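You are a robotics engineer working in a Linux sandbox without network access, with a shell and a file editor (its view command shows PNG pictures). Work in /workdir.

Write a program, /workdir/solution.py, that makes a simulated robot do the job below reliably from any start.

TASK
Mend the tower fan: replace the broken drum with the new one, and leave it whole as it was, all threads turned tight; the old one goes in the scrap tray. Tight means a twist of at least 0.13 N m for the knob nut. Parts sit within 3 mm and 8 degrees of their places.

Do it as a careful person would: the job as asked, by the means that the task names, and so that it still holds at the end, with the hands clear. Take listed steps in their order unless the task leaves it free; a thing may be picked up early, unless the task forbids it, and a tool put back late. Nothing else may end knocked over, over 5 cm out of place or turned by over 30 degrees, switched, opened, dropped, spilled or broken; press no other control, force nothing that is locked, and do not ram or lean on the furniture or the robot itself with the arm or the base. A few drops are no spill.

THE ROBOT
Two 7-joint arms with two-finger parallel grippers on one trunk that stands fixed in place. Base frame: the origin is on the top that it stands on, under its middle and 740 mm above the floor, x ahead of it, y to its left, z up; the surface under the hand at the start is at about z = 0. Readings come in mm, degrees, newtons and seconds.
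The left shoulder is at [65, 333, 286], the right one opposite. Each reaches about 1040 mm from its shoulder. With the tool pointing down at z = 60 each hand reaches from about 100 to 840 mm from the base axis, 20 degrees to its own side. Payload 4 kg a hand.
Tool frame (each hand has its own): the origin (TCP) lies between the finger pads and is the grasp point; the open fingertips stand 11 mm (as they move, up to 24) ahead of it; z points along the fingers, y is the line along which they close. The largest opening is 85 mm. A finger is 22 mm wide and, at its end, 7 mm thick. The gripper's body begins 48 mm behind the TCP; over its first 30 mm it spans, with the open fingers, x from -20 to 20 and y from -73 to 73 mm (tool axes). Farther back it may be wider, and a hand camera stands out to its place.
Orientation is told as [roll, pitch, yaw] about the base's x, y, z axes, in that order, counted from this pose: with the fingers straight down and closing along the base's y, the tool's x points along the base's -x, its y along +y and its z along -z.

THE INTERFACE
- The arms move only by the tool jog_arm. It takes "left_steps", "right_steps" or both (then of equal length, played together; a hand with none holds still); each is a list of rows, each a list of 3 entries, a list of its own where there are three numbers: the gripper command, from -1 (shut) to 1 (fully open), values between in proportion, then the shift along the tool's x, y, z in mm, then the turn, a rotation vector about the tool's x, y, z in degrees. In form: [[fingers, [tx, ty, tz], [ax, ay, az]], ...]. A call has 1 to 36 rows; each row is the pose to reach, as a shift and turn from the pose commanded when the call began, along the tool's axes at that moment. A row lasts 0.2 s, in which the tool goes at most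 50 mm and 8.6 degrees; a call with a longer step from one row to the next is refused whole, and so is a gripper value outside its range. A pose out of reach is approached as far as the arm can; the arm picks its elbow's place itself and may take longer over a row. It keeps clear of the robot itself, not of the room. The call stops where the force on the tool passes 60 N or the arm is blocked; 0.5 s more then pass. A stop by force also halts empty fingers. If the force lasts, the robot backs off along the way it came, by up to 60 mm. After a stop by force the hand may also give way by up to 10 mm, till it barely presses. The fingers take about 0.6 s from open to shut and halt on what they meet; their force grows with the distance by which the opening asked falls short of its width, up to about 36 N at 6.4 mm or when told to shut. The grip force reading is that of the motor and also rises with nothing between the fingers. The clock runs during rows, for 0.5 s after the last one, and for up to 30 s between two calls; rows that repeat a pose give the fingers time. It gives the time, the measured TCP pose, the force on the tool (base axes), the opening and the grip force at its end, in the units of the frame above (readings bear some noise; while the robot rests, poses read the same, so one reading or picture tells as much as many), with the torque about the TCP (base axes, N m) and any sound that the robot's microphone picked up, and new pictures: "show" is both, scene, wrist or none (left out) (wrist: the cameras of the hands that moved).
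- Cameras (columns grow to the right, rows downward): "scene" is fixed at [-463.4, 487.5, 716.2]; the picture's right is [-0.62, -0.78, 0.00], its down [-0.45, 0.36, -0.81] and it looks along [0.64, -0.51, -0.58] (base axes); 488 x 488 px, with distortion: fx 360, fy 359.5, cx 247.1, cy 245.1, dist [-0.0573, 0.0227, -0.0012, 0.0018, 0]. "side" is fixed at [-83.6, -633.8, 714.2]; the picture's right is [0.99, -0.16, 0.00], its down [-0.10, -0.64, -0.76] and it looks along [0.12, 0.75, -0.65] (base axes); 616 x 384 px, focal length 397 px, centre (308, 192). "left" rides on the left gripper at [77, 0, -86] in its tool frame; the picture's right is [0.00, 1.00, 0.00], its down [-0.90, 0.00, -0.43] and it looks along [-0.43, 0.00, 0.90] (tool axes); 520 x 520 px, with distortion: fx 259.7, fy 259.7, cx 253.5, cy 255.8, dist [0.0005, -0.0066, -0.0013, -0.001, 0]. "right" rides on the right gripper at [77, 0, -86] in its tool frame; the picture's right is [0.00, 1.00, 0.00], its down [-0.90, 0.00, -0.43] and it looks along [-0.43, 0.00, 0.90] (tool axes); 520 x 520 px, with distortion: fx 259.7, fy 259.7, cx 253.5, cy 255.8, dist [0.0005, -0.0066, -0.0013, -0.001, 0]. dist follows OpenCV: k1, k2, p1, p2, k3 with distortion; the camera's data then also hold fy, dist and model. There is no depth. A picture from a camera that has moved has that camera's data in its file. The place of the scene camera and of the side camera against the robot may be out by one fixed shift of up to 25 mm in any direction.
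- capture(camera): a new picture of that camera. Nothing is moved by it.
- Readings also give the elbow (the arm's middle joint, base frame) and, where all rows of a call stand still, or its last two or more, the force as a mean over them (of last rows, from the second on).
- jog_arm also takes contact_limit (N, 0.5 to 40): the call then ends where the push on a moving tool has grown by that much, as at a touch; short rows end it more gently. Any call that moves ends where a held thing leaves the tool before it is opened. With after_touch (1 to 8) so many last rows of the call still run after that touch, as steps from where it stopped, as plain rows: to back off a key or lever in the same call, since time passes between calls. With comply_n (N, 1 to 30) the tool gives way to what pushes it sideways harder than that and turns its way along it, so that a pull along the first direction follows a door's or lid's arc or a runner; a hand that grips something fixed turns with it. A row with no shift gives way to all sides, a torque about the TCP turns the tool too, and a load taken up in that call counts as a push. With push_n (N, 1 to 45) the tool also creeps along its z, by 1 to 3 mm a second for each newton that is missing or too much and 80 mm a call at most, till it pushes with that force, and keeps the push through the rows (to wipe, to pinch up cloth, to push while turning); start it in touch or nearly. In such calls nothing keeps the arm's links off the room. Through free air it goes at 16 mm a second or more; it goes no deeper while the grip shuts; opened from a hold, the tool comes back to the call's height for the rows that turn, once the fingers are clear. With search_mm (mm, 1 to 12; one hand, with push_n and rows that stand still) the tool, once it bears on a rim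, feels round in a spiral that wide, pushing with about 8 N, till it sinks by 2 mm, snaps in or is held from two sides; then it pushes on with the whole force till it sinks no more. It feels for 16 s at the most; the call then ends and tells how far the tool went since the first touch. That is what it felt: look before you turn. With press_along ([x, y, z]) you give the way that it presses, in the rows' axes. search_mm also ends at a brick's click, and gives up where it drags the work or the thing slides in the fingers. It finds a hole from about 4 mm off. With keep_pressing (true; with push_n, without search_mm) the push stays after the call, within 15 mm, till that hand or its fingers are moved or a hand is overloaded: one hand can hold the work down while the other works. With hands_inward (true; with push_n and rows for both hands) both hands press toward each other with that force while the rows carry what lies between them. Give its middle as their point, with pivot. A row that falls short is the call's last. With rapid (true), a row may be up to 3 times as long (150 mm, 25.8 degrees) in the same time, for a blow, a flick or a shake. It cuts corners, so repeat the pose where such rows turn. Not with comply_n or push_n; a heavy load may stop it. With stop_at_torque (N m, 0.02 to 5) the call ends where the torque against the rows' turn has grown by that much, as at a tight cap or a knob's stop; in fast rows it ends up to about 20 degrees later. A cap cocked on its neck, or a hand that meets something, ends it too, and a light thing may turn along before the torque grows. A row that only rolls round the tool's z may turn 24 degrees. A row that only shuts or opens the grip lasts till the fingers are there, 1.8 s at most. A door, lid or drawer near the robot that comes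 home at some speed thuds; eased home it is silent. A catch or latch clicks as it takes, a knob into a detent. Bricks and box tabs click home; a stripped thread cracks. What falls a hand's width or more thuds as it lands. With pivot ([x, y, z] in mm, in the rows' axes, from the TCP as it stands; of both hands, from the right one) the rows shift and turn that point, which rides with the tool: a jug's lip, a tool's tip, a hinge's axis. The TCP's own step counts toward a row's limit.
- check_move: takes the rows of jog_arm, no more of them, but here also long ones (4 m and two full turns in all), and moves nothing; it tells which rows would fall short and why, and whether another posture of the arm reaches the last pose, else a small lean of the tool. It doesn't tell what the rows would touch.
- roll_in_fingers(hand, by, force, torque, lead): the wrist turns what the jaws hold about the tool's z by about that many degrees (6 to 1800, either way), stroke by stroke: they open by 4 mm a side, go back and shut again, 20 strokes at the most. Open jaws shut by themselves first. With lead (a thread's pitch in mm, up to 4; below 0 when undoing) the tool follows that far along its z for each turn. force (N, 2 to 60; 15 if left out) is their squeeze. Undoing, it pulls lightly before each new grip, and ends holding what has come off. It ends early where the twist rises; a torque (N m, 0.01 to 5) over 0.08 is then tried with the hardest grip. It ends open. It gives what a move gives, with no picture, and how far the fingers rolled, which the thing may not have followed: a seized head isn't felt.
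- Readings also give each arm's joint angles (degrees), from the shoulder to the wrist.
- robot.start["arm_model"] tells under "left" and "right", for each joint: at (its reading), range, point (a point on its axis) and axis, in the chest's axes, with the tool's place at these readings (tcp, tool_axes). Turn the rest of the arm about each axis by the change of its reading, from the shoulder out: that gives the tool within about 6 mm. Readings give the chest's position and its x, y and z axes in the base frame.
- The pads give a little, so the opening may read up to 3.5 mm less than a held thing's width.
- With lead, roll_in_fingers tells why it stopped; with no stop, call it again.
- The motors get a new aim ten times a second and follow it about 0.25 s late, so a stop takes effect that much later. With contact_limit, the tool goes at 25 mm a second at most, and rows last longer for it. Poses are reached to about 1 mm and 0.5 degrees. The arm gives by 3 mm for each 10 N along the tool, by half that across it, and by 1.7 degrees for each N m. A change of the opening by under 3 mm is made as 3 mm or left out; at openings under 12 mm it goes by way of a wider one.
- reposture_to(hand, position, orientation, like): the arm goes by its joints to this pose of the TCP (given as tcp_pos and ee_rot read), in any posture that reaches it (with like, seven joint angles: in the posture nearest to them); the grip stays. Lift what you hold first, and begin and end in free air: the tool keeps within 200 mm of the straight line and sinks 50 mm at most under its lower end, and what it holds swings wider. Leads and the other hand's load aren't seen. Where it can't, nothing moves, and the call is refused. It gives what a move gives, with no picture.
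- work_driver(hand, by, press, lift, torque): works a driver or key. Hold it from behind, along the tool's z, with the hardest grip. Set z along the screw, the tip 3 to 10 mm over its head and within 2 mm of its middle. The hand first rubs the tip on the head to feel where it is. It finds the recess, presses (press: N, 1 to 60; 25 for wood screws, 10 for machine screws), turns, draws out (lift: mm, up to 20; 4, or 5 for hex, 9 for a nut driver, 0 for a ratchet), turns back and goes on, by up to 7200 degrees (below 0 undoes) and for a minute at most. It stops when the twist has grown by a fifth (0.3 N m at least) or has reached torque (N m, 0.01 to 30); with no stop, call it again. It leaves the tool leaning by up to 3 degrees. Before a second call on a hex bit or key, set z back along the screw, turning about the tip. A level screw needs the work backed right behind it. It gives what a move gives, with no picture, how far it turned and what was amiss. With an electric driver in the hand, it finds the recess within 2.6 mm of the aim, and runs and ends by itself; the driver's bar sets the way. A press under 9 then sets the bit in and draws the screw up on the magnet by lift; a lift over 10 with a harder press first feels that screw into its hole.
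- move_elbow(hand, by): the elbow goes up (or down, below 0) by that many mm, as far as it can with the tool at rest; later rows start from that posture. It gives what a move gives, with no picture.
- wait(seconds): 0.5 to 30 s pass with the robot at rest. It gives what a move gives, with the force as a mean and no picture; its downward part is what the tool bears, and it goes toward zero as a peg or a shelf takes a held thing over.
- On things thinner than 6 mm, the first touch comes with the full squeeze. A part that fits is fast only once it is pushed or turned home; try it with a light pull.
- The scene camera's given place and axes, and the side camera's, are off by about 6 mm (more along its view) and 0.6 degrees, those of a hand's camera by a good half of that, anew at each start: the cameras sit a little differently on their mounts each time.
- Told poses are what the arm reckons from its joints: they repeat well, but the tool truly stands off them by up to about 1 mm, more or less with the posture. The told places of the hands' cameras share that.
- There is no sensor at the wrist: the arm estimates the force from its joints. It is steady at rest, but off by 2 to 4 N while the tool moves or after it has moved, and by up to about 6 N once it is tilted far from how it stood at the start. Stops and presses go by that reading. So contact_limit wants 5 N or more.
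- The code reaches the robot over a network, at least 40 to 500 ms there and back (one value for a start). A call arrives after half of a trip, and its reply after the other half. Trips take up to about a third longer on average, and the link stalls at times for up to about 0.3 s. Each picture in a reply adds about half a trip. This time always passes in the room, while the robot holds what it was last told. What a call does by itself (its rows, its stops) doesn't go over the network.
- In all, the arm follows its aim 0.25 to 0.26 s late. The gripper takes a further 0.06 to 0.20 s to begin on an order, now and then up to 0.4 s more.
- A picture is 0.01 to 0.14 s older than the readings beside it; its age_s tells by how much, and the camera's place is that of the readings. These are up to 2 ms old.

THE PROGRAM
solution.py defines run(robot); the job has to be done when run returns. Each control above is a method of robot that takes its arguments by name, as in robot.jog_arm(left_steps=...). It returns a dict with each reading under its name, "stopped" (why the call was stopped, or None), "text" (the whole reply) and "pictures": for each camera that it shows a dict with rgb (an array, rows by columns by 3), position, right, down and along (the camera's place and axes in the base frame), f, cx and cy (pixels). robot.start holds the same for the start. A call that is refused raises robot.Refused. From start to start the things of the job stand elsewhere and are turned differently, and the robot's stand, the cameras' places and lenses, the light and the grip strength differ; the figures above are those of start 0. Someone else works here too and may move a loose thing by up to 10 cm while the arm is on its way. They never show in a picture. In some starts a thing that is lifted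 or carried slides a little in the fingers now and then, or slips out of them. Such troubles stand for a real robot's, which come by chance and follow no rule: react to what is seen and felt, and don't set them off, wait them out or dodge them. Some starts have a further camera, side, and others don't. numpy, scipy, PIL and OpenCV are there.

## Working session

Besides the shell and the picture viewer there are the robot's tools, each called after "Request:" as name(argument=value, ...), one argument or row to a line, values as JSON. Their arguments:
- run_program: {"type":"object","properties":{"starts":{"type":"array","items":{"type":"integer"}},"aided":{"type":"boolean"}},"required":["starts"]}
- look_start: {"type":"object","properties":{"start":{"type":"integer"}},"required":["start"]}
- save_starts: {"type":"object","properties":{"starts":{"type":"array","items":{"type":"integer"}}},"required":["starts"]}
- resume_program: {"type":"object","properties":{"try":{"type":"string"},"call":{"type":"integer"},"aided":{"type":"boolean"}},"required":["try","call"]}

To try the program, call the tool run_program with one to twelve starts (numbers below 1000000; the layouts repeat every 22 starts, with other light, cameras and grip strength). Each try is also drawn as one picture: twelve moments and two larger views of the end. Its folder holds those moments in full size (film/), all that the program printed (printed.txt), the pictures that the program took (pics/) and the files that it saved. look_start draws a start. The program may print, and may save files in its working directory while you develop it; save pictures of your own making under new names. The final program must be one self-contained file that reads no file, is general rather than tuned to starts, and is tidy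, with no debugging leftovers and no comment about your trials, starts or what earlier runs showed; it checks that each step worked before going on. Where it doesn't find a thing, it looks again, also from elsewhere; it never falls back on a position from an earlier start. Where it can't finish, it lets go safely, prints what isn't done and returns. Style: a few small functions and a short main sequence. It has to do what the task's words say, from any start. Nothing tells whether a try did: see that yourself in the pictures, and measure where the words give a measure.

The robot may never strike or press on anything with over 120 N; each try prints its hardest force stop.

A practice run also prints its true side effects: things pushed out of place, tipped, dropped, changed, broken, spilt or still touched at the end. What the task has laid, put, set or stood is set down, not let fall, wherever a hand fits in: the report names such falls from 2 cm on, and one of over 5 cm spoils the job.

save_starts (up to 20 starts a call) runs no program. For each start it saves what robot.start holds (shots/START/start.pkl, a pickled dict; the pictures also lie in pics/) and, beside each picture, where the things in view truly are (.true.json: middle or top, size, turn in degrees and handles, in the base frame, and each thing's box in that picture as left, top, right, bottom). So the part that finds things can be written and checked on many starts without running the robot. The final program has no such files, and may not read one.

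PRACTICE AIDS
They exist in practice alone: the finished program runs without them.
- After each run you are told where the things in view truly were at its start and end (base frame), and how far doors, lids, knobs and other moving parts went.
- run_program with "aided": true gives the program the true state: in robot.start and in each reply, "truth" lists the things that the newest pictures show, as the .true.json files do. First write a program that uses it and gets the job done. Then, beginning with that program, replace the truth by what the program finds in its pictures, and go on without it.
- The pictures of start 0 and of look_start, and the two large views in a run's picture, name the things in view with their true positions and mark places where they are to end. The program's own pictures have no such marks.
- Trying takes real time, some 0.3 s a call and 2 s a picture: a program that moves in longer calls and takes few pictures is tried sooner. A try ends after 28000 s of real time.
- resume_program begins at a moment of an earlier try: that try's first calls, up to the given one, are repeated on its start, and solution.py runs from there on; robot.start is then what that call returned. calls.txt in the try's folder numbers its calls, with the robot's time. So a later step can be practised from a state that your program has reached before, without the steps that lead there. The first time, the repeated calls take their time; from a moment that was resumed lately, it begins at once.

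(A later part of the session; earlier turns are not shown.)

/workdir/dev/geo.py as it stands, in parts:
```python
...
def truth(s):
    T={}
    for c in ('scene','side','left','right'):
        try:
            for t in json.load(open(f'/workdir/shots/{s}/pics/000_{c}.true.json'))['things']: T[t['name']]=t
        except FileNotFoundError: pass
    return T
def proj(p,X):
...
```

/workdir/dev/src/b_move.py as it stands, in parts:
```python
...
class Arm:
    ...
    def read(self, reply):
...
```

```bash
    def settle(self, target, within=0.5):
        """Go to a target close by, and take out what the servos leave."""
        for _ in range(3):
            if norm(self.pose[:3, 3] - target[:3, 3]) < within:
                break
            self.line(target)

    def grip(self, opening):
        self.opening = min(opening, 85)
        return self.jog([self.row()])

    def roll_rows(self, angle, stride=13, rise=0.0):
        """Rows that turn the upright tool counterclockwise, seen from above."""
        shares = np.linspace(0, 1, int(abs(angle) / stride) + 2)[1:]
        return [self.row((0, 0, -rise), (0, 0, -angle * share)) for share in shares]

    def raise_elbow(self):
        self.read(self.robot.move_elbow(hand=self.name, by=250))

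    def polar(self, pose):
        """Azimuth and distance from the shoulder, height, heading against the azimuth, pitch."""
        out = pose[:3, 3] - self.shoulder
        heading = bearing(pose[:3, 1]) + 90 - bearing(out)
        pitch = np.degrees(np.arctan2(pose[2, 0], -pose[2, 2]))
        return np.array([bearing(out), norm(out[:2]), pose[2, 3], wrap(heading), pitch])

    def from_polar(self, values):
        azimuth, distance, z, heading, pitch = np.moveaxis(values, -1, 0)
        a = np.radians(azimuth)
        pos = np.stack([self.shoulder[0] + distance * np.cos(a), self.shoulder[1] + distance * np.sin(a), z], -1)
        return tool(pos, azimuth + heading, pitch)

    def posture(self, poses):
        """With the elbow up: its place, the upper arm's lean, and the play left in the joints."""
        wrist = poses[..., :3, 3] - WRIST * poses[..., :3, 2]
        span = wrist - self.shoulder
        reach, level = norm(span, axis=-1), norm(span[..., :2], axis=-1)
        spread = (UPPER_ARM ** 2 + reach ** 2 - FOREARM ** 2) / (2 * UPPER_ARM * reach)
        lean = np.arctan2(level, span[..., 2]) - np.arccos(np.clip(spread, -1, 1))
        upper = np.stack([span[..., 0] / level * np.sin(lean), span[..., 1] / level * np.sin(lean), np.cos(lean)], -1)
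        elbow = self.shoulder + UPPER_ARM * upper
        forearm = ((wrist - elbow)[..., None, :] @ poses[..., :3, :3])[..., 0, :] / FOREARM
        bend = np.degrees(np.arccos(np.clip(forearm[..., 2], -1, 1)))
        play = [(reach - 252) / 2, (726 - reach) / 2, 113 - bend, bend - 15, 168 - abs(bearing(forearm))]
        return elbow, np.degrees(lean), np.min(play, 0)

    def spheres(self, poses, opening, elbow):
        """Centres and radii of spheres that cover the arm and what it holds."""
        finger = (opening / 2 + 4, 8, 13), (opening / 2 + 6, -14, 15), (opening / 4 + 32, -42, 22), (54, -80, 20)
        hand = [(0, side * y, z, r) for y, z, r in finger for side in (-1, 1)]
        hand += [(84, 0, -95, 23), (-45, 0, -98, 27), (58, 25, -158, 22), (58, -25, -158, 22)]
        if self.held:
            radius, height = self.held.radius, self.held.height
            levels = np.linspace(0.7 * radius, height, 3) if height > 40 else [height]
            hand += [(*(self.in_hand @ (0, 0, z, 1))[:3], radius) for z in levels]
        hand = np.array(hand + [(0, 0, z, 44) for z in (-105, -155, -205, -255)] + [(0, 0, -WRIST, 55)])
        centres = carried(poses, hand[:, :3])
        wrist, elbow = centres[..., -1:, :], elbow[..., None, :]
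        shares = np.array([[0.25], [0.5], [0.75]])
        links = [wrist + shares * (elbow - wrist), elbow, elbow + shares[:2] * (self.shoulder - elbow)]
        return np.concatenate([centres] + links, -2), np.r_[hand[:, 3], 48, 48, 48, 60, 50, 50]


def shortfall(value, margin):
    return np.clip(1 - value / margin, 0, 3) ** 2


def barrier(value, margin):
    """A cost that grows as the value falls under the margin, and blocks once it is below 0."""
    return 4 * shortfall(value, margin) + (value < 0) * (BLOCKED - value)


def gaps(centres, radii, others, other_radii):
    """The least gap between each set of spheres and the other spheres."""
    squares = (centres ** 2).sum(-1)[..., None] + (others ** 2).sum(-1) - 2 * centres @ others.T
    return ((np.sqrt(abs(squares)) - other_radii).min(-1) - radii).min(-1)


class Room:
    """Both arms, what stands round them, and the moves that keep clear of it."""

    def __init__(self, robot, things):
        self.robot, self.things = robot, things
        self.arms = [Arm(robot, "left"), Arm(robot, "right")]
        self.chance = np.random.default_rng(0)
        pictures = robot.start["pictures"]
        self.fixed_cameras = [name for name in pictures if name not in ("left", "right")]
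        known = [p["position"] for p in pictures.values()] + [arm.shoulder for arm in self.arms]
        self.bench = Bench(known + [arm.pose[:3, 3] for arm in self.arms])
        self.first_views = [self.note(name, picture) for name, picture in pictures.items()]

    def note(self, camera, picture):
        mounts = {arm.name: arm.mount for arm in self.arms}
        view = View(picture, mounts.get(camera))
        self.bench.add(view, camera in mounts)
        return view

    def look(self, camera):
        return self.note(camera, self.robot.capture(camera=camera)["pictures"][camera])

    def other(self, arm):
        return self.arms[arm is self.arms[0]]

    def posts(self, skip=()):
        """Upright cylinders (x, y, radius, top) round the robot's stand and the things."""
        posts = [(0, 0, 52, 45), (42, 0, 36, 105), (-15, 0, 36, 105), (-78, 0, 38, 115)]
        posts += [(*arm.shoulder[:2], 48, 300) for arm in self.arms]
        for thing in self.things:
            if thing.pose is not None and thing not in skip:
                points = carried(thing.pose, thing.points)
                middle = points[:, :2].mean(0)
                posts.append((*middle, norm(points[:, :2] - middle, axis=1).max(), points[:, 2].max()))
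                if thing.name == "fan":
                    posts.append((*middle, 5, ROD_TOP))
        return np.array(posts)

    def cost(self, arm, poses, opening, skip=(), other_stays=False):
        """How tight and awkward each tool pose is."""
        elbow, lean, play = arm.posture(poses)
        centres, radii = arm.spheres(poses, opening, elbow)
        z, cells = centres[..., 2], self.bench.index(centres)

        posts = self.posts([*skip, arm.held])
        beside = np.hypot(centres[..., :1] - posts[:, 0], centres[..., 1:2] - posts[:, 1]) - posts[:, 2]
        above = z[..., None] - posts[:, 3]
        to_post = np.hypot(np.maximum(beside, 0), np.maximum(above, 0)) + np.minimum(np.maximum(beside, above), 0)
        other = self.other(arm)
        body = [(-0.25 * h + 20, 0, h, 26) for h in range(120, 900, 40)]
        body += [(*a.shoulder, 70) for a in self.arms] + [(*other.shoulder[:2], h, 50) for h in (350, 410)]
        if other_stays:
            body += list(np.column_stack(other.spheres(other.pose, other.width, other.elbow)) + (0, 0, 0, 15))
        body = np.array(body)
        gap = np.minimum((to_post.min(-1) - radii).min(-1), gaps(centres, radii, body[:, :3], body[:, 3]))
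        gap = np.minimum(gap, (z - radii)[..., 4:].min(-1) + 15)

        ground = self.bench.open_ground(self.posts())[cells]
        sheer = np.maximum(ground, z - 275) - radii
        sloped = np.maximum(sheer, (z - 70 + 1.7 * ground) / 2 - radii)
        wall = (self.bench.room[cells] - radii)[..., :-3]
        return (barrier(gap - 3, 35) + barrier(play, 10) + shortfall(lean, 12) + 4 * shortfall(wall.min(-1), 30)
                + shortfall(sheer.min(-1), 40) + 3 * shortfall(sloped.min(-1), 30))

    def route(self, arm, target):
        """Poses, one a row, along the best of many paths by way of two points."""
        start, end = arm.polar(arm.pose), arm.polar(target)
        rolled = arm.joints[6] * (-1 if arm.name == "left" else 1)
        start[3] = rolled + wrap(start[3] - rolled)

        def trace(vias, count):
            corners = np.concatenate([0 * vias[:, :1] + start, vias, 0 * vias[:, :1] + end], 1)
            shares = np.linspace(0, 1, count, endpoint=False)[:, None]
            values = corners[:, :3, None] + shares * np.diff(corners, axis=1)[:, :, None]
            values = np.concatenate([values.reshape(len(vias), -1, 5), corners[:, 3:]], 1)
            poses = arm.from_polar(values)
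            shift = norm(np.diff(poses[..., :3, 3], axis=1), axis=-1)
            turn = np.hypot(np.diff(values[..., 0] + values[..., 3]), np.diff(values[..., 4]))
            return poses, np.maximum(shift / 36, turn / 7.5)

        shares = np.sort(self.chance.uniform(-0.3, 1.3, (120, 2, 5)).clip(0, 1), 1)
        shares[0] = [[1 / 3], [2 / 3]]
        vias = start + shares * (end - start)
        vias[30:, :, 1:3] += self.chance.uniform((-40, 0), (120, 220), (90, 1, 2))
        for spread in (1, 0.6, 0.3, 0):
            poses, rows = trace(vias, 9)
            costs = self.cost(arm, poses, max(arm.width, arm.opening), other_stays=True)
            best = (((costs[:, 1:] + costs[:, :-1]) / 2 + 1) * rows).sum(1).argmin()
            if spread:
                vias = vias[best] + spread * self.chance.normal(0, (10, 35, 45, 25, 8), (50, 2, 5)) * (np.arange(50) > 0)[:, None, None]
        poses, rows = trace(vias[best, None], 150)
        done = np.r_[0, np.cumsum(rows[0])]
        picks = np.searchsorted(done, np.linspace(0, done[-1], int(done[-1]) + 2)[1:-1])
        return np.concatenate([poses[0, picks], poses[0, -1:]])

    def travel(self, arm, target, then=()):
        """Go to the target through free air, if the poses in then can be reached from it."""
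        for attempt in range(4):
            poses = self.route(arm, target)
            costs = self.cost(arm, np.array([arm.pose, *poses]), max(arm.width, arm.opening), other_stays=True)
            sparse = poses[::-1][::len(poses) // 12 + 1][::-1]
            if costs.max() < max(BLOCKED, costs[0] + 5) and arm.reaches(np.array([*sparse, *then])):
                break
            if attempt == 1:
                arm.raise_elbow()
        else:
            raise Trouble(f"the {arm.name} hand finds no way")
        for leg in np.array_split(poses, (len(poses) + 21) // 22):
            stopped = arm.jog(arm.rows(leg))
            if stopped or norm(arm.pose[:3, 3] - leg[-1, :3, 3]) > 15:
                raise Trouble(f"the {arm.name} hand was held up: {stopped}")
        elbow, lean, _ = arm.posture(arm.pose)
        if norm(elbow - arm.elbow) > 70 and lean * np.sign(arm.joints[1]) > 6:
            arm.raise_elbow()

    def go(self, arm, target, then=()):
        """Travel, after the other arm has made way."""
        other, start, end = self.other(arm), arm.polar(arm.pose), arm.polar(target)
        poses = np.array([*arm.from_polar(np.linspace(start, end, 6)), *then])
        centres, radii = arm.spheres(poses, 85, arm.posture(poses)[0])
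        swept = centres.reshape(-1, 3), np.tile(radii, len(poses))
        if gaps(*other.spheres(other.pose, other.width, other.elbow), *swept) < 50:
            self.stand_by(other, swept)
        self.travel(arm, target, then)

    def stand_by(self, arm, swept=None):
        """Take the arm to the nearest easy pose up in the air, away from the swept spheres."""
        now = arm.polar(arm.pose)
        choices = np.stack(np.meshgrid(np.arange(-130, 131, 10), (380, 440), (320, 390),
                                       (-135, -90, 0, 90, 135), 0), -1).reshape(-1, 5)
        poses = arm.from_polar(choices)
        cost = self.cost(arm, poses, arm.width, other_stays=True) + abs(choices - now) @ (0.02, 0.002, 0.002, 0.003, 0)
        if swept:
            centres, radii = arm.spheres(poses, arm.width, arm.posture(poses)[0])
            cost += 12 * shortfall(gaps(centres, radii, *swept), 130)
        if norm(poses[cost.argmin(), :3, 3] - arm.pose[:3, 3]) > 10:
            self.travel(arm, poses[cost.argmin()])

    def get_ready(self, arm):
        """Bring the elbow up without taking the shoulder over to its other side."""
        if norm(arm.posture(arm.pose)[0] - arm.elbow) > 50:
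            now = arm.polar(arm.pose)
            poses = arm.from_polar(now + np.arange(-150, 151, 10)[:, None] * (0, 1, 0, 0, 0))
            sided = shortfall(arm.posture(poses)[1] * np.sign(arm.joints[1]), 9)
            wall = shortfall(self.bench.room[self.bench.index(poses[:, :3, 3])] - 80, 40) * (np.arange(31) > 15)
            arm.line(poses[(sided + 3 * wall + apart(poses, arm.pose) / 1000).argmin()])
            arm.raise_elbow()
E
cat > dev/src/c_job.py <<'E'


# ---------------------------------------------------------------- the job

LEVEL = (8, 8, 0, 0, 0, 0)
HEADINGS = np.arange(0, 360, 10)
BACK = frame((0, 0, -HOVER))


class Job:
    def __init__(self, robot):
        self.fan = Thing("fan", "white", [(2, 0), (8, 6), (8, 16), (6, 20), (2, 22)], box=(40, 40))
        self.tray = Thing("scrap tray", "red", [(6, 0), (9, 3), (9, 28)], box=(66, 51))
        self.old = Thing("broken drum", "brown", [(21, 0), (21, 90)], bore=3.4, seat=31, grip=85)
        self.new = Thing("new drum", "blue", [(21, 0), (21, 90)], bore=3.4, seat=31, grip=85)
        self.sleeve = Thing("sleeve", "white", [(29, 0), (29, 106)], bore=25, seat=22, grip=98)
        self.plate = Thing("top plate", "teal", [(24.8, 0), (28, 4), (29, 5), (29, 12.5), (27.5, 14)],
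                           bore=3.4, seat=124, grip=25)
        self.knob = Thing("knob nut", "dark", [(15.8, 0), (15.8, 16), (15, 17)], seat=138, grip=27.5)
        self.stack = [self.old, self.sleeve, self.plate, self.knob]     # what is on the fan, from below
        self.room = Room(robot, [self.fan, self.tray, self.new, *self.stack])
        self.worker = self.stroke = None    # the arm that works at the fan, and the headings it can sweep there

    # ---- finding things

    def put_fan(self, pose):
        self.fan.pose = pose
        for part in self.stack:
            part.pose = pose @ frame((0, 0, part.seat))

    def likeness(self, thing, view, poses, play=0.25):
        """How much the view looks as if the thing stood at each pose; the fan counts with its top."""
        tops = [p for p in self.stack[-2:] if p is not self.sleeve] if thing is self.fan else []
        scores = [view.match(p, poses @ frame((0, 0, p.seat)), play) for p in tops]
        return np.mean(scores + [view.match(thing, poses, play)], 0)

    def scan(self, thing, view, near, reach):
        poses = frame(lattice(near, reach, 6))
        best = poses[self.likeness(thing, view, poses).argmax()]
        if not thing.round:
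            poses = frame(lattice(best[:3, 3], 15, 5)[:, None], np.arange(0, 180, 5)).reshape(-1, 4, 4)
            best = poses[self.likeness(thing, view, poses, 0.1).argmax()]
        return best

    def sight(self, thing, view, near=None):
        """Seek a thing in a view, where it was and then round about; note its pose if it is there."""
        near = thing.pose[:3, 3] if near is None else near
        for start in ([] if thing.pose is None else [thing.pose]) + [None]:
            start = self.scan(thing, view, near, 140) if start is None else start
            (pose,), (share,) = fit([view], [thing], [start], [(8, 8, 0, 0, 0, 0 if thing.round else 6)])
            if share > 0.42 and self.likeness(thing, view, pose[None])[0] > 0.25:
                break
        else:
            return False
        if thing.pose is not None:
            period = 1 if thing.round else 90 if thing is self.fan else 180
            pose = pose @ frame(yaw=period * round(bearing((inv(pose) @ thing.pose)[:3, 0]) / period))
        if thing is self.fan:
            self.put_fan(pose @ frame(yaw=button_turn(view, pose) or 0))
        else:
            thing.pose = pose @ frame(yaw=louvre_turn(view, pose)) if thing is self.sleeve else pose
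        return True

    def look_over(self, point):
        """Take a picture of a point on the bench from high up, with the hand that does it best."""
        poses = np.concatenate([tool(point, HEADINGS, pitch) @ frame((x, 0, -back))
                                for pitch, x, back in ((0, 0, 320), (0, 90, 320), (0, -90, 320), (25, -60, 350))])
        arms = [arm for arm in self.room.arms if not arm.held]
        costs = np.array([self.room.cost(arm, poses, arm.width) + self.effort(arm, poses) for arm in arms])
        which, best = np.unravel_index(costs.argmin(), costs.shape)
        if costs.min() < BLOCKED:
            self.room.go(arms[which], poses[best])
        return self.room.look(arms[which].name)

    def find(self, thing, views=None):
        """Search the bench for a thing: likely places first, then those not yet looked at."""
        room = self.room
        views = views or [room.look(name) for name in room.fixed_cameras + [arm.name for arm in room.arms]]
        places = frame(lattice((100, 0, 0), 760, 12))
        posts = room.posts()[:6]
        free = (norm(places[:, None, :2, 3] - posts[:, :2], axis=2) - posts[:, 2]).min(1) > thing.radius / 2
        places = places[free & (room.bench.room[room.bench.index(places[:, :3, 3])] > 30)]
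        likely = np.max([self.likeness(thing, view, places) for view in views], 0)
        centre = frame((200, 0, 0)) if thing.pose is None else thing.pose
        unseen = np.ones(len(places))
        for _ in range(8):
            guess = places[((np.maximum(likely, 0.3) - apart(places, centre) / 3000) * unseen).argmax()]
            view = self.look_over(guess[:3, 3])
            if self.sight(thing, view, guess[:3, 3]):
                return
            unseen = np.minimum(unseen, apart(places, guess) / 250)
            likely = np.maximum(likely, self.likeness(thing, view, places))
        raise Trouble(f"the {thing.name} is not to be found")

    def sight_part(self, part, view):
        """Sight a part; one on the fan by way of the fan."""
        return self.sight(self.fan if part in self.stack else part, view)

    def measure_in_hand(self, arm, view):
        """See how the held part sits between the fingers."""
        part = arm.held
        tilt = 2 if part.height > 40 else 0
        (pose,), (share,) = fit([view], [part], [arm.pose @ arm.in_hand], [(3, 3, 3, tilt, tilt, 0)])
        if share < 0.3:
            raise Trouble(f"the {part.name} doesn't show in the hand")
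        if part is self.sleeve:
            pose = pose @ frame(yaw=louvre_turn(view, pose))
        arm.in_hand = inv(arm.pose) @ pose

    # ---- choosing hands, grasps and places

    def effort(self, arm, poses):
        """A small cost for the way to each pose."""
        turn = abs(wrap(bearing(poses[..., :3, 1]) - bearing(arm.pose[:3, 1])))
        return turn / 300 + apart(poses, arm.pose) / 500

    def lift(self, part, place):
        """How far a part has to go straight up from a place to be clear."""
        return ROD_TOP + 18 - part.seat if self.host(place) is self.fan else 50

    def host(self, place):
        """The fan or the tray, if the place is on or in it."""
        for thing, reach in ((self.fan, 10), (self.tray, 60)):
            if apart(place, thing.pose).max() < reach:
                return thing
        return None

    def site_cost(self, arm, part, places, grasps):
        """The cost of taking or leaving a part at each place with each grasp."""
        host, at = self.host(places), places[:, None] @ grasps
        skip = [part, host] + (self.stack if host is self.fan else [])
        stages = np.stack([at, at @ BACK, raised(at, self.lift(part, places))])
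        return self.room.cost(arm, stages, min(2 * part.radius + 24, 85), skip).max(0)

    def on_fan(self, part):
        return (self.fan.pose @ frame((0, 0, part.seat)))[None], np.zeros(1)

    def in_tray(self, part):
        points = np.array([(x, y, 4) for x in (-24, 0, 24) for y in (-12, 0, 12)])
        return self.tray.pose @ frame(points), norm(points[:, :2], axis=1) / 25

    def on_bench(self, part):
        """Bare spots, with a cost for being far from the fan or in the way of other things."""
        bench, points = self.room.bench, lattice((100, 0, 0), 760, 25)
        posts = self.room.posts([part])
        space = (norm(points[:, None, :2] - posts[:, :2], axis=2) - posts[:, 2]).min(1)
        space = np.minimum(space, depth_in(bench.bare)[bench.index(points)]) - part.radius
        points, space = points[space > 15], space[space > 15]
        cost = norm(points - self.fan.pose[:3, 3], axis=1) / 300 + 3 * shortfall(space, 45)
        if part.height > 40:
            for thing in (self.fan, self.tray, self.new):
                if thing is not part:
                    cost += 12 * shortfall(apart(frame(points), thing.pose), 170)
        best = np.argsort(cost)[:150]
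        if not len(best):
            raise Trouble(f"there is no room for the {part.name}")
        return frame(points[best]), cost[best]

    def ways(self, part, at_fan):
        """The hands and grasps that come into question, with a cost for the slant."""
        for arm in [self.worker] if at_fan else self.room.arms:
            for pitch in (0,) if at_fan or part.height < 40 else (0, 25, 45, -25):
                yield arm, tool((0, 0, part.grip - abs(pitch) / 15), HEADINGS, pitch), abs(pitch) / 25

    def plan(self, part, goal):
        """The cost, hand and grasp of the best way to bring the part to the goal in one go."""
        places, extra = goal(part)
        to_fan, options = goal == self.on_fan, []
        for arm, grasps, slant in self.ways(part, to_fan or part in self.stack):
            take = self.site_cost(arm, part, part.pose[None], grasps)[0] + self.effort(arm, part.pose @ grasps)
            if take.min() < BLOCKED:
                keyed = to_fan and part in (self.sleeve, self.plate)
                leave = self.site_cost(arm, part, places, grasps if keyed else grasps[::3]) + extra[:, None]
                total = take + slant + (leave[0] if keyed else leave.min())
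                options.append((total.min(), arm, grasps[total.argmin()]))
        return min(options, key=lambda option: option[0], default=(np.inf, None, None))

    def relay(self, part, goal):
        """Spots on the bench from which some hand can bring the part on to the goal."""
        places, extra = goal(part)
        spots, cost = self.on_bench(part)
        last = [((self.site_cost(arm, part, places, grasps) + extra[:, None]).min() + slant, arm, grasps)
                for arm, grasps, slant in self.ways(part, goal == self.on_fan)]
        leave, arm, grasps = min(last, key=lambda option: option[0])
        cost = cost + leave + self.site_cost(arm, part, spots, grasps[::3]).min(1)
        return lambda _: (spots, cost)

    def choose_worker(self):
        """Choose the arm that stands best at the fan, and the longest stroke that it has there."""
        options, headings = [], np.arange(-155, 156, 5)
        for arm in self.room.arms:
            azimuth = bearing(self.fan.pose[:3, 3] - arm.shoulder)
            points = self.fan.pose[:3, 3] + np.outer((165, 175, 118, 270), (0, 0, 1))
            costs = self.room.cost(arm, tool(points[:, None], azimuth + headings), 56, [self.fan, *self.stack])
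            sweep = costs[:2].max(0)
            options += [(sweep[a:b + 1].max() + costs[:, a:b + 1].max(0).min() + 200 / (b - a), arm,
                         azimuth + headings[[a, b]]) for a in range(len(headings)) for b in range(a + 8, len(headings))]
        cost, self.worker, self.stroke = min(options, key=lambda option: option[0])
        if cost >= BLOCKED:
            raise Trouble("no hand can work at the fan")

    def calibrate(self):
        """Find where the worker's camera truly sits, by rolling it round over the fan."""
        arm, views = self.worker, []
        low, high = self.stroke
        for heading, z in zip(np.linspace(high, low, 4), (280, 220, 280, 220)):
            self.room.go(arm, tool(self.fan.pose[:3, 3] + (0, 0, z), heading))
            views.append(self.room.look(arm.name))
            before = self.fan.pose
            if not self.sight(self.fan, views[-1]) or apart(before, self.fan.pose) > 15:
                raise Trouble("the fan isn't where it was")
        things = [self.fan] + [part for part in self.stack[-2:] if part is not self.sleeve][:1]
        poses, _ = fit(views, things, [t.pose for t in things], [(8, 8, 0, 0, 0, 6), LEVEL][:len(things)],
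                       (4, 4, 4, 0.4, 0.4, 0.4))
        self.put_fan(poses[0])

    # ---- taking and leaving

    def approach(self, arm, part, grasp):
        """Bring the open fingers round the part, looking at it on the way."""
        arm.opening = min(2 * part.radius + 24, 85)
        target = part.pose @ grasp
        self.room.go(arm, target @ BACK, [target])
        if not self.sight_part(part, self.room.look(arm.name)):
            self.find(self.fan if part in self.stack else part)
            raise Trouble(f"the {part.name} has been moved")
        if apart(part.pose @ grasp, target) > 15:
            raise Trouble(f"the {part.name} has been moved")
        target[:3, 3] = (part.pose @ grasp)[:3, 3]
        arm.line(target @ frame((0, 0, -45)))
        if arm.line(target @ frame((0, 0, -4)), 5, contact_limit=8):
            arm.line(target @ BACK)
            raise Trouble(f"the fingers meet something at the {part.name}")
        arm.settle(target, 0.7)

    def close_on(self, arm, part):
        arm.grip(0)
        if abs(arm.width + 1 - 2 * part.radius) > 4:
            self.let_go(arm, part)
            raise Trouble(f"the fingers missed the {part.name}")

    def let_go(self, arm, part):
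        arm.grip(2 * part.radius + 24)
        arm.held = None
        arm.line(arm.pose @ BACK)

    def lift_out(self, arm, part):
        """Lift the gripped part clear, and see that it came along, and alone."""
        arm.held, arm.in_hand = part, inv(arm.pose) @ part.pose
        arm.line(raised(arm.pose, self.lift(part, part.pose)), 15)
        if part in self.stack:
            self.stack.remove(part)
        self.measure_in_hand(arm, self.room.look(arm.name))

    def hold_over(self, arm, goal):
        """Carry the held part to just over the best place of the goal; gives that place."""
        part = arm.held
        for _ in range(4):
            places, extra = goal(part)
            keyed = goal == self.on_fan and part in (self.sleeve, self.plate)
            turns = frame(yaw=np.zeros(1) if keyed else HEADINGS)
            grasps = turns @ inv(arm.in_hand)
            cost = self.site_cost(arm, part, places, grasps) + extra[:, None] + self.effort(arm, places[:, None] @ grasps)
            i, j = np.unravel_index(cost.argmin(), cost.shape)
            if cost.min() >= BLOCKED:
                raise Trouble(f"the hand can't set the {part.name} down there")
            target, host = places[i] @ grasps[j], self.host(places[i])
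            self.room.go(arm, raised(target, self.lift(part, places[i])), [target])
            view = self.room.look(arm.name)
            self.measure_in_hand(arm, view)
            if host is None:
                return places[i] @ turns[j]
            before = host.pose
            if not self.sight(host, view):
                raise Trouble(f"the {host.name} has been moved")
            if apart(before, host.pose) < 15 and abs(bearing((inv(before) @ host.pose)[:3, 0])) < 15:
                return goal(part)[0][i] @ turns[j]
        raise Trouble(f"the {host.name} doesn't stay in its place")

    def height_left(self, arm, place):
        return (arm.pose @ arm.in_hand)[2, 3] - place[2, 3]

    def set_down(self, arm, place):
        """Lower the held part until it stands."""
        target = place @ inv(arm.in_hand)
        arm.line(raised(target, 35))
        arm.line(raised(target, -4), 5, contact_limit=6)
        if self.height_left(arm, place) > 5:
            arm.line(raised(target, 50))
            raise Trouble(f"something is under the {arm.held.name}")

    def fit_on(self, arm, place):
        """Lower the held part over the rod on to its seat; the knob, on to the start of its thread."""
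        part, target = arm.held, place @ inv(arm.in_hand)
        tip = ROD_TOP - part.seat
        home = 8 if part is self.knob else 2
        arm.line(raised(target, tip + 6))
        arm.settle(raised(target, tip + 2.5))
        for _ in range(3):
            arm.line(raised(arm.pose, -3 - self.height_left(arm, place)), 5, contact_limit=7)
            left = self.height_left(arm, place)
            if left < home:
                return
            if part is self.sleeve and left < 8:
                for angle in (14, -28, 14):
                    if self.height_left(arm, place) >= home:
                        arm.jog(arm.roll_rows(angle, 2), push_n=6, stop_at_torque=0.25)
            else:
                arm.jog([arm.row()] * 2, push_n=8, search_mm=3)
            if self.height_left(arm, place) < home:
                return
        arm.line(raised(target, tip + 18))
        raise Trouble(f"the {part.name} doesn't go home")

    def leave(self, arm, goal):
        """Bring the held part to the goal and see that it is there."""
        part = arm.held
        place = self.hold_over(arm, goal)
        if goal == self.on_fan:
            self.fit_on(arm, place)
            self.stack.append(part)
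        else:
            self.set_down(arm, place)
        part.pose = place
        if part is self.knob and goal == self.on_fan:
            arm.held = None
            return
        self.let_go(arm, part)
        if not self.sight_part(part, self.room.look(arm.name)):
            raise Trouble(f"the {part.name} isn't where it was set down")

    def bring(self, part, goal):
        """Bring a part to the goal, by way of a spot on the bench where one grasp can't do it."""
        for _ in range(3):
            cost, arm, grasp = self.plan(part, goal)
            stage = goal
            if cost > 6 and goal != self.on_bench:
                stop = self.relay(part, goal)
                first = self.plan(part, stop)
                if first[0] + 2 < cost:
                    (cost, arm, grasp), stage = first, stop
            if cost >= BLOCKED:
                break
            self.approach(arm, part, grasp)
            self.close_on(arm, part)
            self.lift_out(arm, part)
            self.leave(arm, stage)
            if stage == goal:
                return
        raise Trouble(f"no hand can bring the {part.name} to its place")

    # ---- the knob nut

    def swing_back(self, arm, heading, height):
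        """Open the fingers, roll back to the heading and grip the knob again, standing at height."""
        arm.line(raised(arm.pose, 1 + max(arm.force[2], 0) * 0.25))
        arm.grip(2 * self.knob.radius + 14)
        middle = self.stroke.mean()
        now = middle + wrap(bearing(arm.pose[:3, 1]) + 90 - middle)
        arm.jog(arm.roll_rows(heading - now, rise=height + self.knob.grip - arm.pose[2, 3]))
        arm.settle(tool(self.fan.pose[:3, 3] + (0, 0, height + self.knob.grip), heading), 1.2)
        self.close_on(arm, self.knob)

    def take_knob(self, heading):
        self.approach(self.worker, self.knob, inv(self.knob.pose) @ tool(
            self.knob.pose[:3, 3] + (0, 0, self.knob.grip), heading))
        self.close_on(self.worker, self.knob)

    def unscrew(self):
        """Undo the knob nut, pressing lightly so that the fan stays put, and lay it aside."""
        arm, (low, high), turned = self.worker, self.stroke, 0
        self.room.go(arm, tool(self.fan.pose[:3, 3] + (0, 0, 235), low),
                     tool(self.fan.pose[:3, 3] + (0, 0, 170), np.linspace(low, high, 8)))
        self.take_knob(low)
        while True:
            arm.jog(arm.roll_rows(high - low), push_n=9)
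            turned += high - low
            height = self.knob.seat + min(turned / 360, 6)
            if turned > 6.4 * 360:
                break
            self.swing_back(arm, low, height)
        self.knob.pose = raised(self.fan.pose, height)
        self.lift_out(arm, self.knob)
        self.leave(arm, self.on_bench)

    def tighten(self):
        """Run the knob nut down its thread, which it stands on, until it holds against the twist."""
        arm, (low, high), turned = self.worker, self.stroke, 0
        while turned < 10 * 360:
            middle = self.stroke.mean()
            before = middle + wrap(bearing(arm.pose[:3, 1]) + 90 - middle)
            span = min(before - low, 310 if turned < 4 * 360 else 200)
            stopped = span > 10 and arm.jog(arm.roll_rows(-span, 13 if turned < 4 * 360 else 6), push_n=9, stop_at_torque=0.3)
            after = middle + wrap(bearing(arm.pose[:3, 1]) + 90 - middle)
            turned += before - after
            if stopped and before - after < 20:
                self.let_go(arm, self.knob)
                return
            if after - low < 30:
                self.swing_back(arm, high, self.knob.seat + max(6 - turned / 360, 0))
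        raise Trouble("the knob nut doesn't tighten")


def persist(step, *arguments):
    """Do a step, again if it meets with trouble."""
    for attempt in range(4):
        try:
            return step(*arguments)
        except Trouble as trouble:
            print("again:", trouble)
            if attempt == 3:
                raise


def run(robot):
    job = Job(robot)
    try:
        for arm in job.room.arms:
            job.room.get_ready(arm)
        for thing in (job.tray, job.new, job.fan):
            job.find(thing, job.room.first_views)
        job.choose_worker()
        job.calibrate()
        job.unscrew()
        for part, goal in ((job.plate, job.on_bench), (job.sleeve, job.on_bench), (job.old, job.in_tray),
                           (job.new, job.on_fan), (job.sleeve, job.on_fan), (job.plate, job.on_fan),
                           (job.knob, job.on_fan)):
            job.bring(part, goal)
        job.tighten()
        job.room.look(job.worker.name)
        job.room.stand_by(job.worker)
    except Trouble as trouble:
        print("Not done:", trouble)
E
cat > dev/wrap.py <<'E'


# ======== development wrapper (not part of the final program) ========
import time as _time, json as _json, traceback as _tb, pickle as _pk
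_LOG=open('log.txt','w'); _T={'t':0,'n':0,'truth':{},'cpu':0}
_NAMES={'fan':'tower fan foot','scrap tray':'scrap tray','broken drum':'broken drum','new drum':'drum','sleeve':'louvre sleeve','top plate':'top plate','knob nut':'knob nut'}
def _log(*a): print('%6.1f #%d'%(_T['t'],_T['n']),*a,file=_LOG,flush=True)
def _r(v,n=1): return np.round(np.asarray(v,float),n).tolist()
def _p(P): return None if P is None else '%s y%.1f t%.1f'%(_r(P[:3,3]),bearing(P[:3,0]),np.degrees(np.arccos(min(1,abs(P[2,2])))))
def _tr(t):
    x=_T['truth'].get(_NAMES[t.name])
    return '' if not x else 'TRUE %s z%s y%s t%s'%(x['centre'][:2],x['foot_top_z'][0],x['yaw'],x['tilt'])
class _Proxy:
    def __init__(s,r): s._r=r; s.start=r.start; s.Refused=r.Refused; _T['truth'].update({t['name']:t for t in r.start.get('truth',[]) if 'centre' in t})
    def __getattr__(s,n):
        f=getattr(s._r,n)
        def g(**k):
            r=f(**k); _T['n']+=1; _T['t']=r.get('time',_T['t'])
            if n=='capture':
                _T['truth'].update({t['name']:t for t in r.get('truth',[]) if 'centre' in t}); _log('   capture',k['camera'])
                if 'truth' in r: _json.dump(r['truth'],open('truth_%03d.json'%_T['n'],'w'))
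            elif n=='check_move':
                if 'short' in r['text']: _log('   CHECK',r['text'][:260])
            else:
                h=k.get('hand') or ('left' if 'left_steps' in k else 'right'); rows=k.get(h+'_steps',[])
                ex=[l for l in r['text'].split('\n') if not l.startswith(('left_','right_','time','chest','left joints','right joints','stopped'))]
                _log('  ',n[:4],h[0],len(rows),{a:b for a,b in k.items() if a[-5:]!='steps' and a not in('show','hand')} or '',(_r(rows[-1][1]),_r(rows[-1][2],0)) if rows else '','->',r[h+'_tcp_pos'],r[h+'_ee_rot'],'F',r[h+'_force'],'Tz',r[h+'_wrist_torque'][2],'w',r[h+'_width'],'q',np.round(r[h+'_joint angles']).astype(int).tolist(),'STOP '+r['stopped'][:110] if r['stopped'] else '',ex or '')
            return r
        return g
def _wrap(cls,name,after=None):
    f=getattr(cls,name)
    def g(s,*a,**k):
        if not after: _log('>',name,*[getattr(x,'name',getattr(x,'__name__','')) for x in a])
        t=_time.process_time()
        try: r=f(s,*a,**k)
        except Trouble as e: _log('! TROUBLE in',name,e); raise
        if after: _log('=',name,after(s,a,r),'cpu %.1f'%(_time.process_time()-t))
        return r
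    setattr(cls,name,g)
_fit=fit
def fit(views,things,poses,*a,**k):
    r=_fit(views,things,poses,*a,**k); _log('   fit',[(t.name,_p(p),round(float(c),2)) for t,p,c in zip(things,*r)]); return r
for _n in _STEPS: 
    for _c in(Job,Room):
        if hasattr(_c,_n): _wrap(_c,_n)
_wrap(Job,'sight',lambda s,a,r:'%s %s %s %s'%(a[0].name,bool(r),_p(a[0].pose),_tr(a[0])))
_wrap(Job,'measure_in_hand',lambda s,a,r:'%s %s inhand %s %s'%(a[0].held.name,_p(a[0].pose@a[0].in_hand),_p(a[0].in_hand),_tr(a[0].held)))
_wrap(Job,'plan',lambda s,a,r:'%s cost %.1f %s %s'%(a[0].name,r[0],r[1] and r[1].name,_p(r[2])))
_wrap(Job,'choose_worker',lambda s,a,r:'%s %s'%(s.worker.name,_r(s.stroke)))
_wrap(Job,'calibrate',lambda s,a,r:'%s %s %s %s'%(_r(s.worker.mount[:3,3]),_r(Rotation.from_matrix(s.worker.mount[:3,:3]).as_rotvec(degrees=True),2),_p(s.fan.pose),_tr(s.fan)))
_wrap(Room,'route',lambda s,a,r:'%s %d rows to %s maxcost %.1f'%(a[0].name,len(r),_r(a[0].polar(a[1]),0),s.cost(a[0],r,a[0].width,other_stays=True).max()))
_run=run
def run(robot):
    t=_time.time()
    try: _run(_Proxy(robot))
    except Exception: _log(_tb.format_exc()); print(_tb.format_exc()[-300:])
    _log('END real %.0f cpu %.0f'%(_time.time()-t,_time.process_time()))
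E
cat > dev/build.sh <<'E'
#!/bin/bash
# build.sh [final] [extra.py]
cd /workdir; cat dev/src/a_see.py dev/src/b_move.py dev/src/c_job.py > dev/sol.py
if [ "$1" == final ]; then cp dev/sol.py solution.py; else
{ cat dev/sol.py; [ -n "$1" ] && cat $1; echo; echo "_STEPS='find get_ready stand_by approach lift_out hold_over set_down fit_on bring unscrew tighten relay recover'.split()"; cat dev/wrap.py; } > solution.py; fi
python3 -m py_compile solution.py && wc -l dev/sol.py
E
chmod +x dev/build.sh; dev/build.sh
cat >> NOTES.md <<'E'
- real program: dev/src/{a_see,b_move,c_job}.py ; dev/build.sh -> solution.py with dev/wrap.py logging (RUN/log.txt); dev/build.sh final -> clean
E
cat > dev/t3.py <<'E'
# offline: first guesses + planning with true poses
import sys,time; sys.path.insert(0,'dev'); import geo
exec(open('dev/sol.py').read()); np.set_printoptions(precision=1,suppress=True,linewidth=200)
class R: pass
ims=[]
for s in map(int,sys.argv[1:]):
    r=R(); r.start=geo.load(s); T=geo.truth(s); t0=time.time(); job=Job(r); room=job.room; out=''
    for thing,n in((job.tray,'scrap tray'),(job.new,'drum'),(job.fan,'tower fan foot')):
        class Stop(Exception): pass
        G=[]
        def lo(p):
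            G.append(p)
            if norm(p[:2]-T[n]['centre'][:2])<100: raise Stop
            return room.first_views[0]
        job.look_over=lo; job.sight=lambda *a:False
        try: job.find(thing,room.first_views)
        except Stop: out+=' %s: try %d off %d'%(thing.name,len(G),norm(G[-1][:2]-T[n]['centre'][:2]))
        except Trouble: out+=' %s: NONE'%thing.name
    print(s,out,'%.1f s'%(time.time()-t0))
    im=np.dstack([room.bench.indoors*90,(room.bench.room>0)*80+room.bench.bare*150,(room.bench.room>0)*60]).astype('u1')
    for n,t in T.items():
        if 'centre' in t: cv2.polylines(im,[np.int32(cv2.boxPoints(((t['centre'][0]/10+120,t['centre'][1]/10+120),(t['size'][0]/10,t['size'][1]/10),t['yaw'])))],True,(255,255,255))
    for a in room.arms: cv2.line(im,tuple(np.int32(a.shoulder[:2]/10+120).tolist()),tuple(np.int32(a.pose[:2,3]/10+120).tolist()),(0,0,255))
    im=cv2.resize(im.transpose(1,0,2)[::-1,::-1],None,fx=1.3,fy=1.3); cv2.putText(im,str(s),(3,14),0,.5,(0,255,255)); ims.append(im)
while len(ims)%6: ims.append(ims[0]*0)
cv2.imwrite('pics/m.png',np.vstack([np.hstack(ims[i:i+6]) for i in range(0,len(ims),6)]))
E
python3 dev/t3.py $(seq 0 21)
```

```text
987 dev/sol.pyTraceback (most recent call last):
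  File "/workdir/dev/t3.py", line 16, in <module>
    try: job.find(thing,room.first_views)
         ~~~~~~~~^^^^^^^^^^^^^^^^^^^^^^^^
  File "<string>", line 642, in find
  File "/workdir/dev/t3.py", line 13, in lo
    if norm(p[:2]-T[n]['centre'][:2])<100: raise Stop
                  ~~~~^^^^^^^^^^
KeyError: 'centre'
```

View /workdir/pics/m.png

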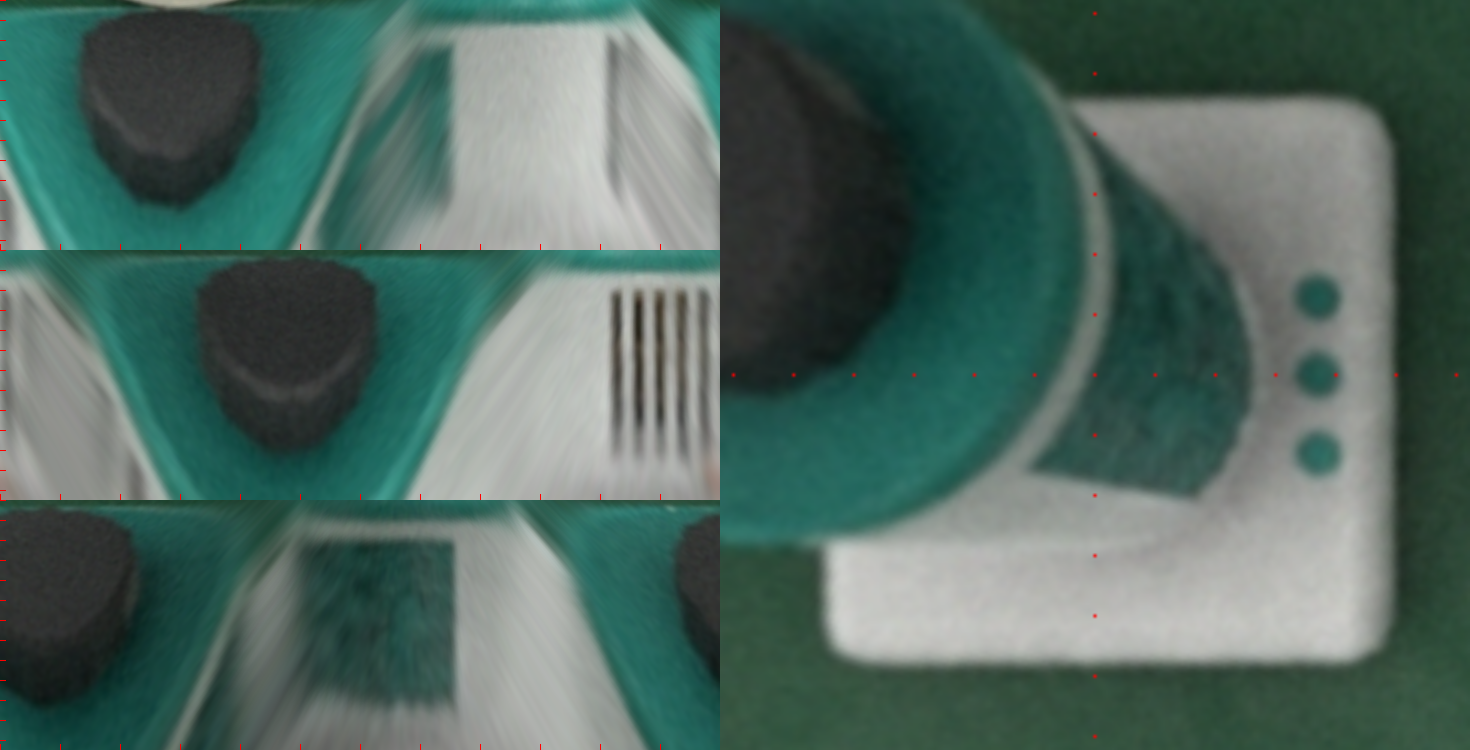

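```bash
cd /workdir; python3 - <<'E'
s=open('dev/geo.py').read()
s=s.replace("['things']: T[t['name']]=t","['things']:\n                if 'top' in t: t=dict(t,centre=t['top'],size=[150,120,28],foot_top_z=[0,28])\n                T[t['name']]=t")
open('dev/geo.py','w').write(s)
E
python3 dev/t3.py $(seq 0 21)
```

```text
0  scrap tray: try 1 off 5 new drum: try 1 off 16 fan: try 1 off 19 4.5 s
1  scrap tray: try 1 off 15 new drum: try 1 off 7 fan: try 1 off 17 3.7 s
2  scrap tray: try 1 off 15 new drum: try 1 off 5 fan: try 1 off 15 2.4 s
3  scrap tray: try 1 off 12 new drum: try 1 off 33 fan: try 1 off 4 2.4 s
4  scrap tray: try 1 off 19 new drum: try 1 off 54 fan: try 1 off 34 1.5 s
5  scrap tray: try 1 off 18 new drum: try 1 off 26 fan: try 1 off 53 2.6 s
6  scrap tray: try 1 off 15 new drum: try 1 off 6 fan: try 1 off 8 3.1 s
7  scrap tray: try 1 off 29 new drum: try 1 off 7 fan: try 1 off 9 4.1 s
8  scrap tray: try 1 off 13 new drum: try 1 off 38 fan: try 1 off 17 5.5 s
9  scrap tray: try 1 off 21 new drum: try 1 off 9 fan: try 1 off 11 2.3 s
10  scrap tray: try 1 off 40 new drum: try 1 off 8 fan: try 1 off 16 2.1 s
11  scrap tray: try 1 off 7 new drum: try 1 off 11 fan: try 1 off 12 1.6 s
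12  scrap tray: try 1 off 56 new drum: try 1 off 15 fan: try 1 off 15 3.6 s
13  scrap tray: try 1 off 12 new drum: try 1 off 3 fan: try 1 off 6 1.6 s
14  scrap tray: try 1 off 3 new drum: try 1 off 16 fan: try 1 off 18 1.3 s
15  scrap tray: try 1 off 7 new drum: try 1 off 27 fan: try 1 off 17 2.4 s
16  scrap tray: try 1 off 9 new drum: try 1 off 5 fan: try 1 off 17 1.9 s
17  scrap tray: try 1 off 12 new drum: try 1 off 18 fan: try 1 off 12 3.8 s
18  scrap tray: try 1 off 33 new drum: try 1 off 24 fan: try 1 off 21 3.2 s
19  scrap tray: try 1 off 20 new drum: try 1 off 11 fan: try 1 off 8 2.8 s
20  scrap tray: try 1 off 25 new drum: try 1 off 22 fan: try 1 off 25 2.3 s
21  scrap tray: try 1 off 22 new drum: try 1 off 5 fan: try 1 off 10 2.1 s
```

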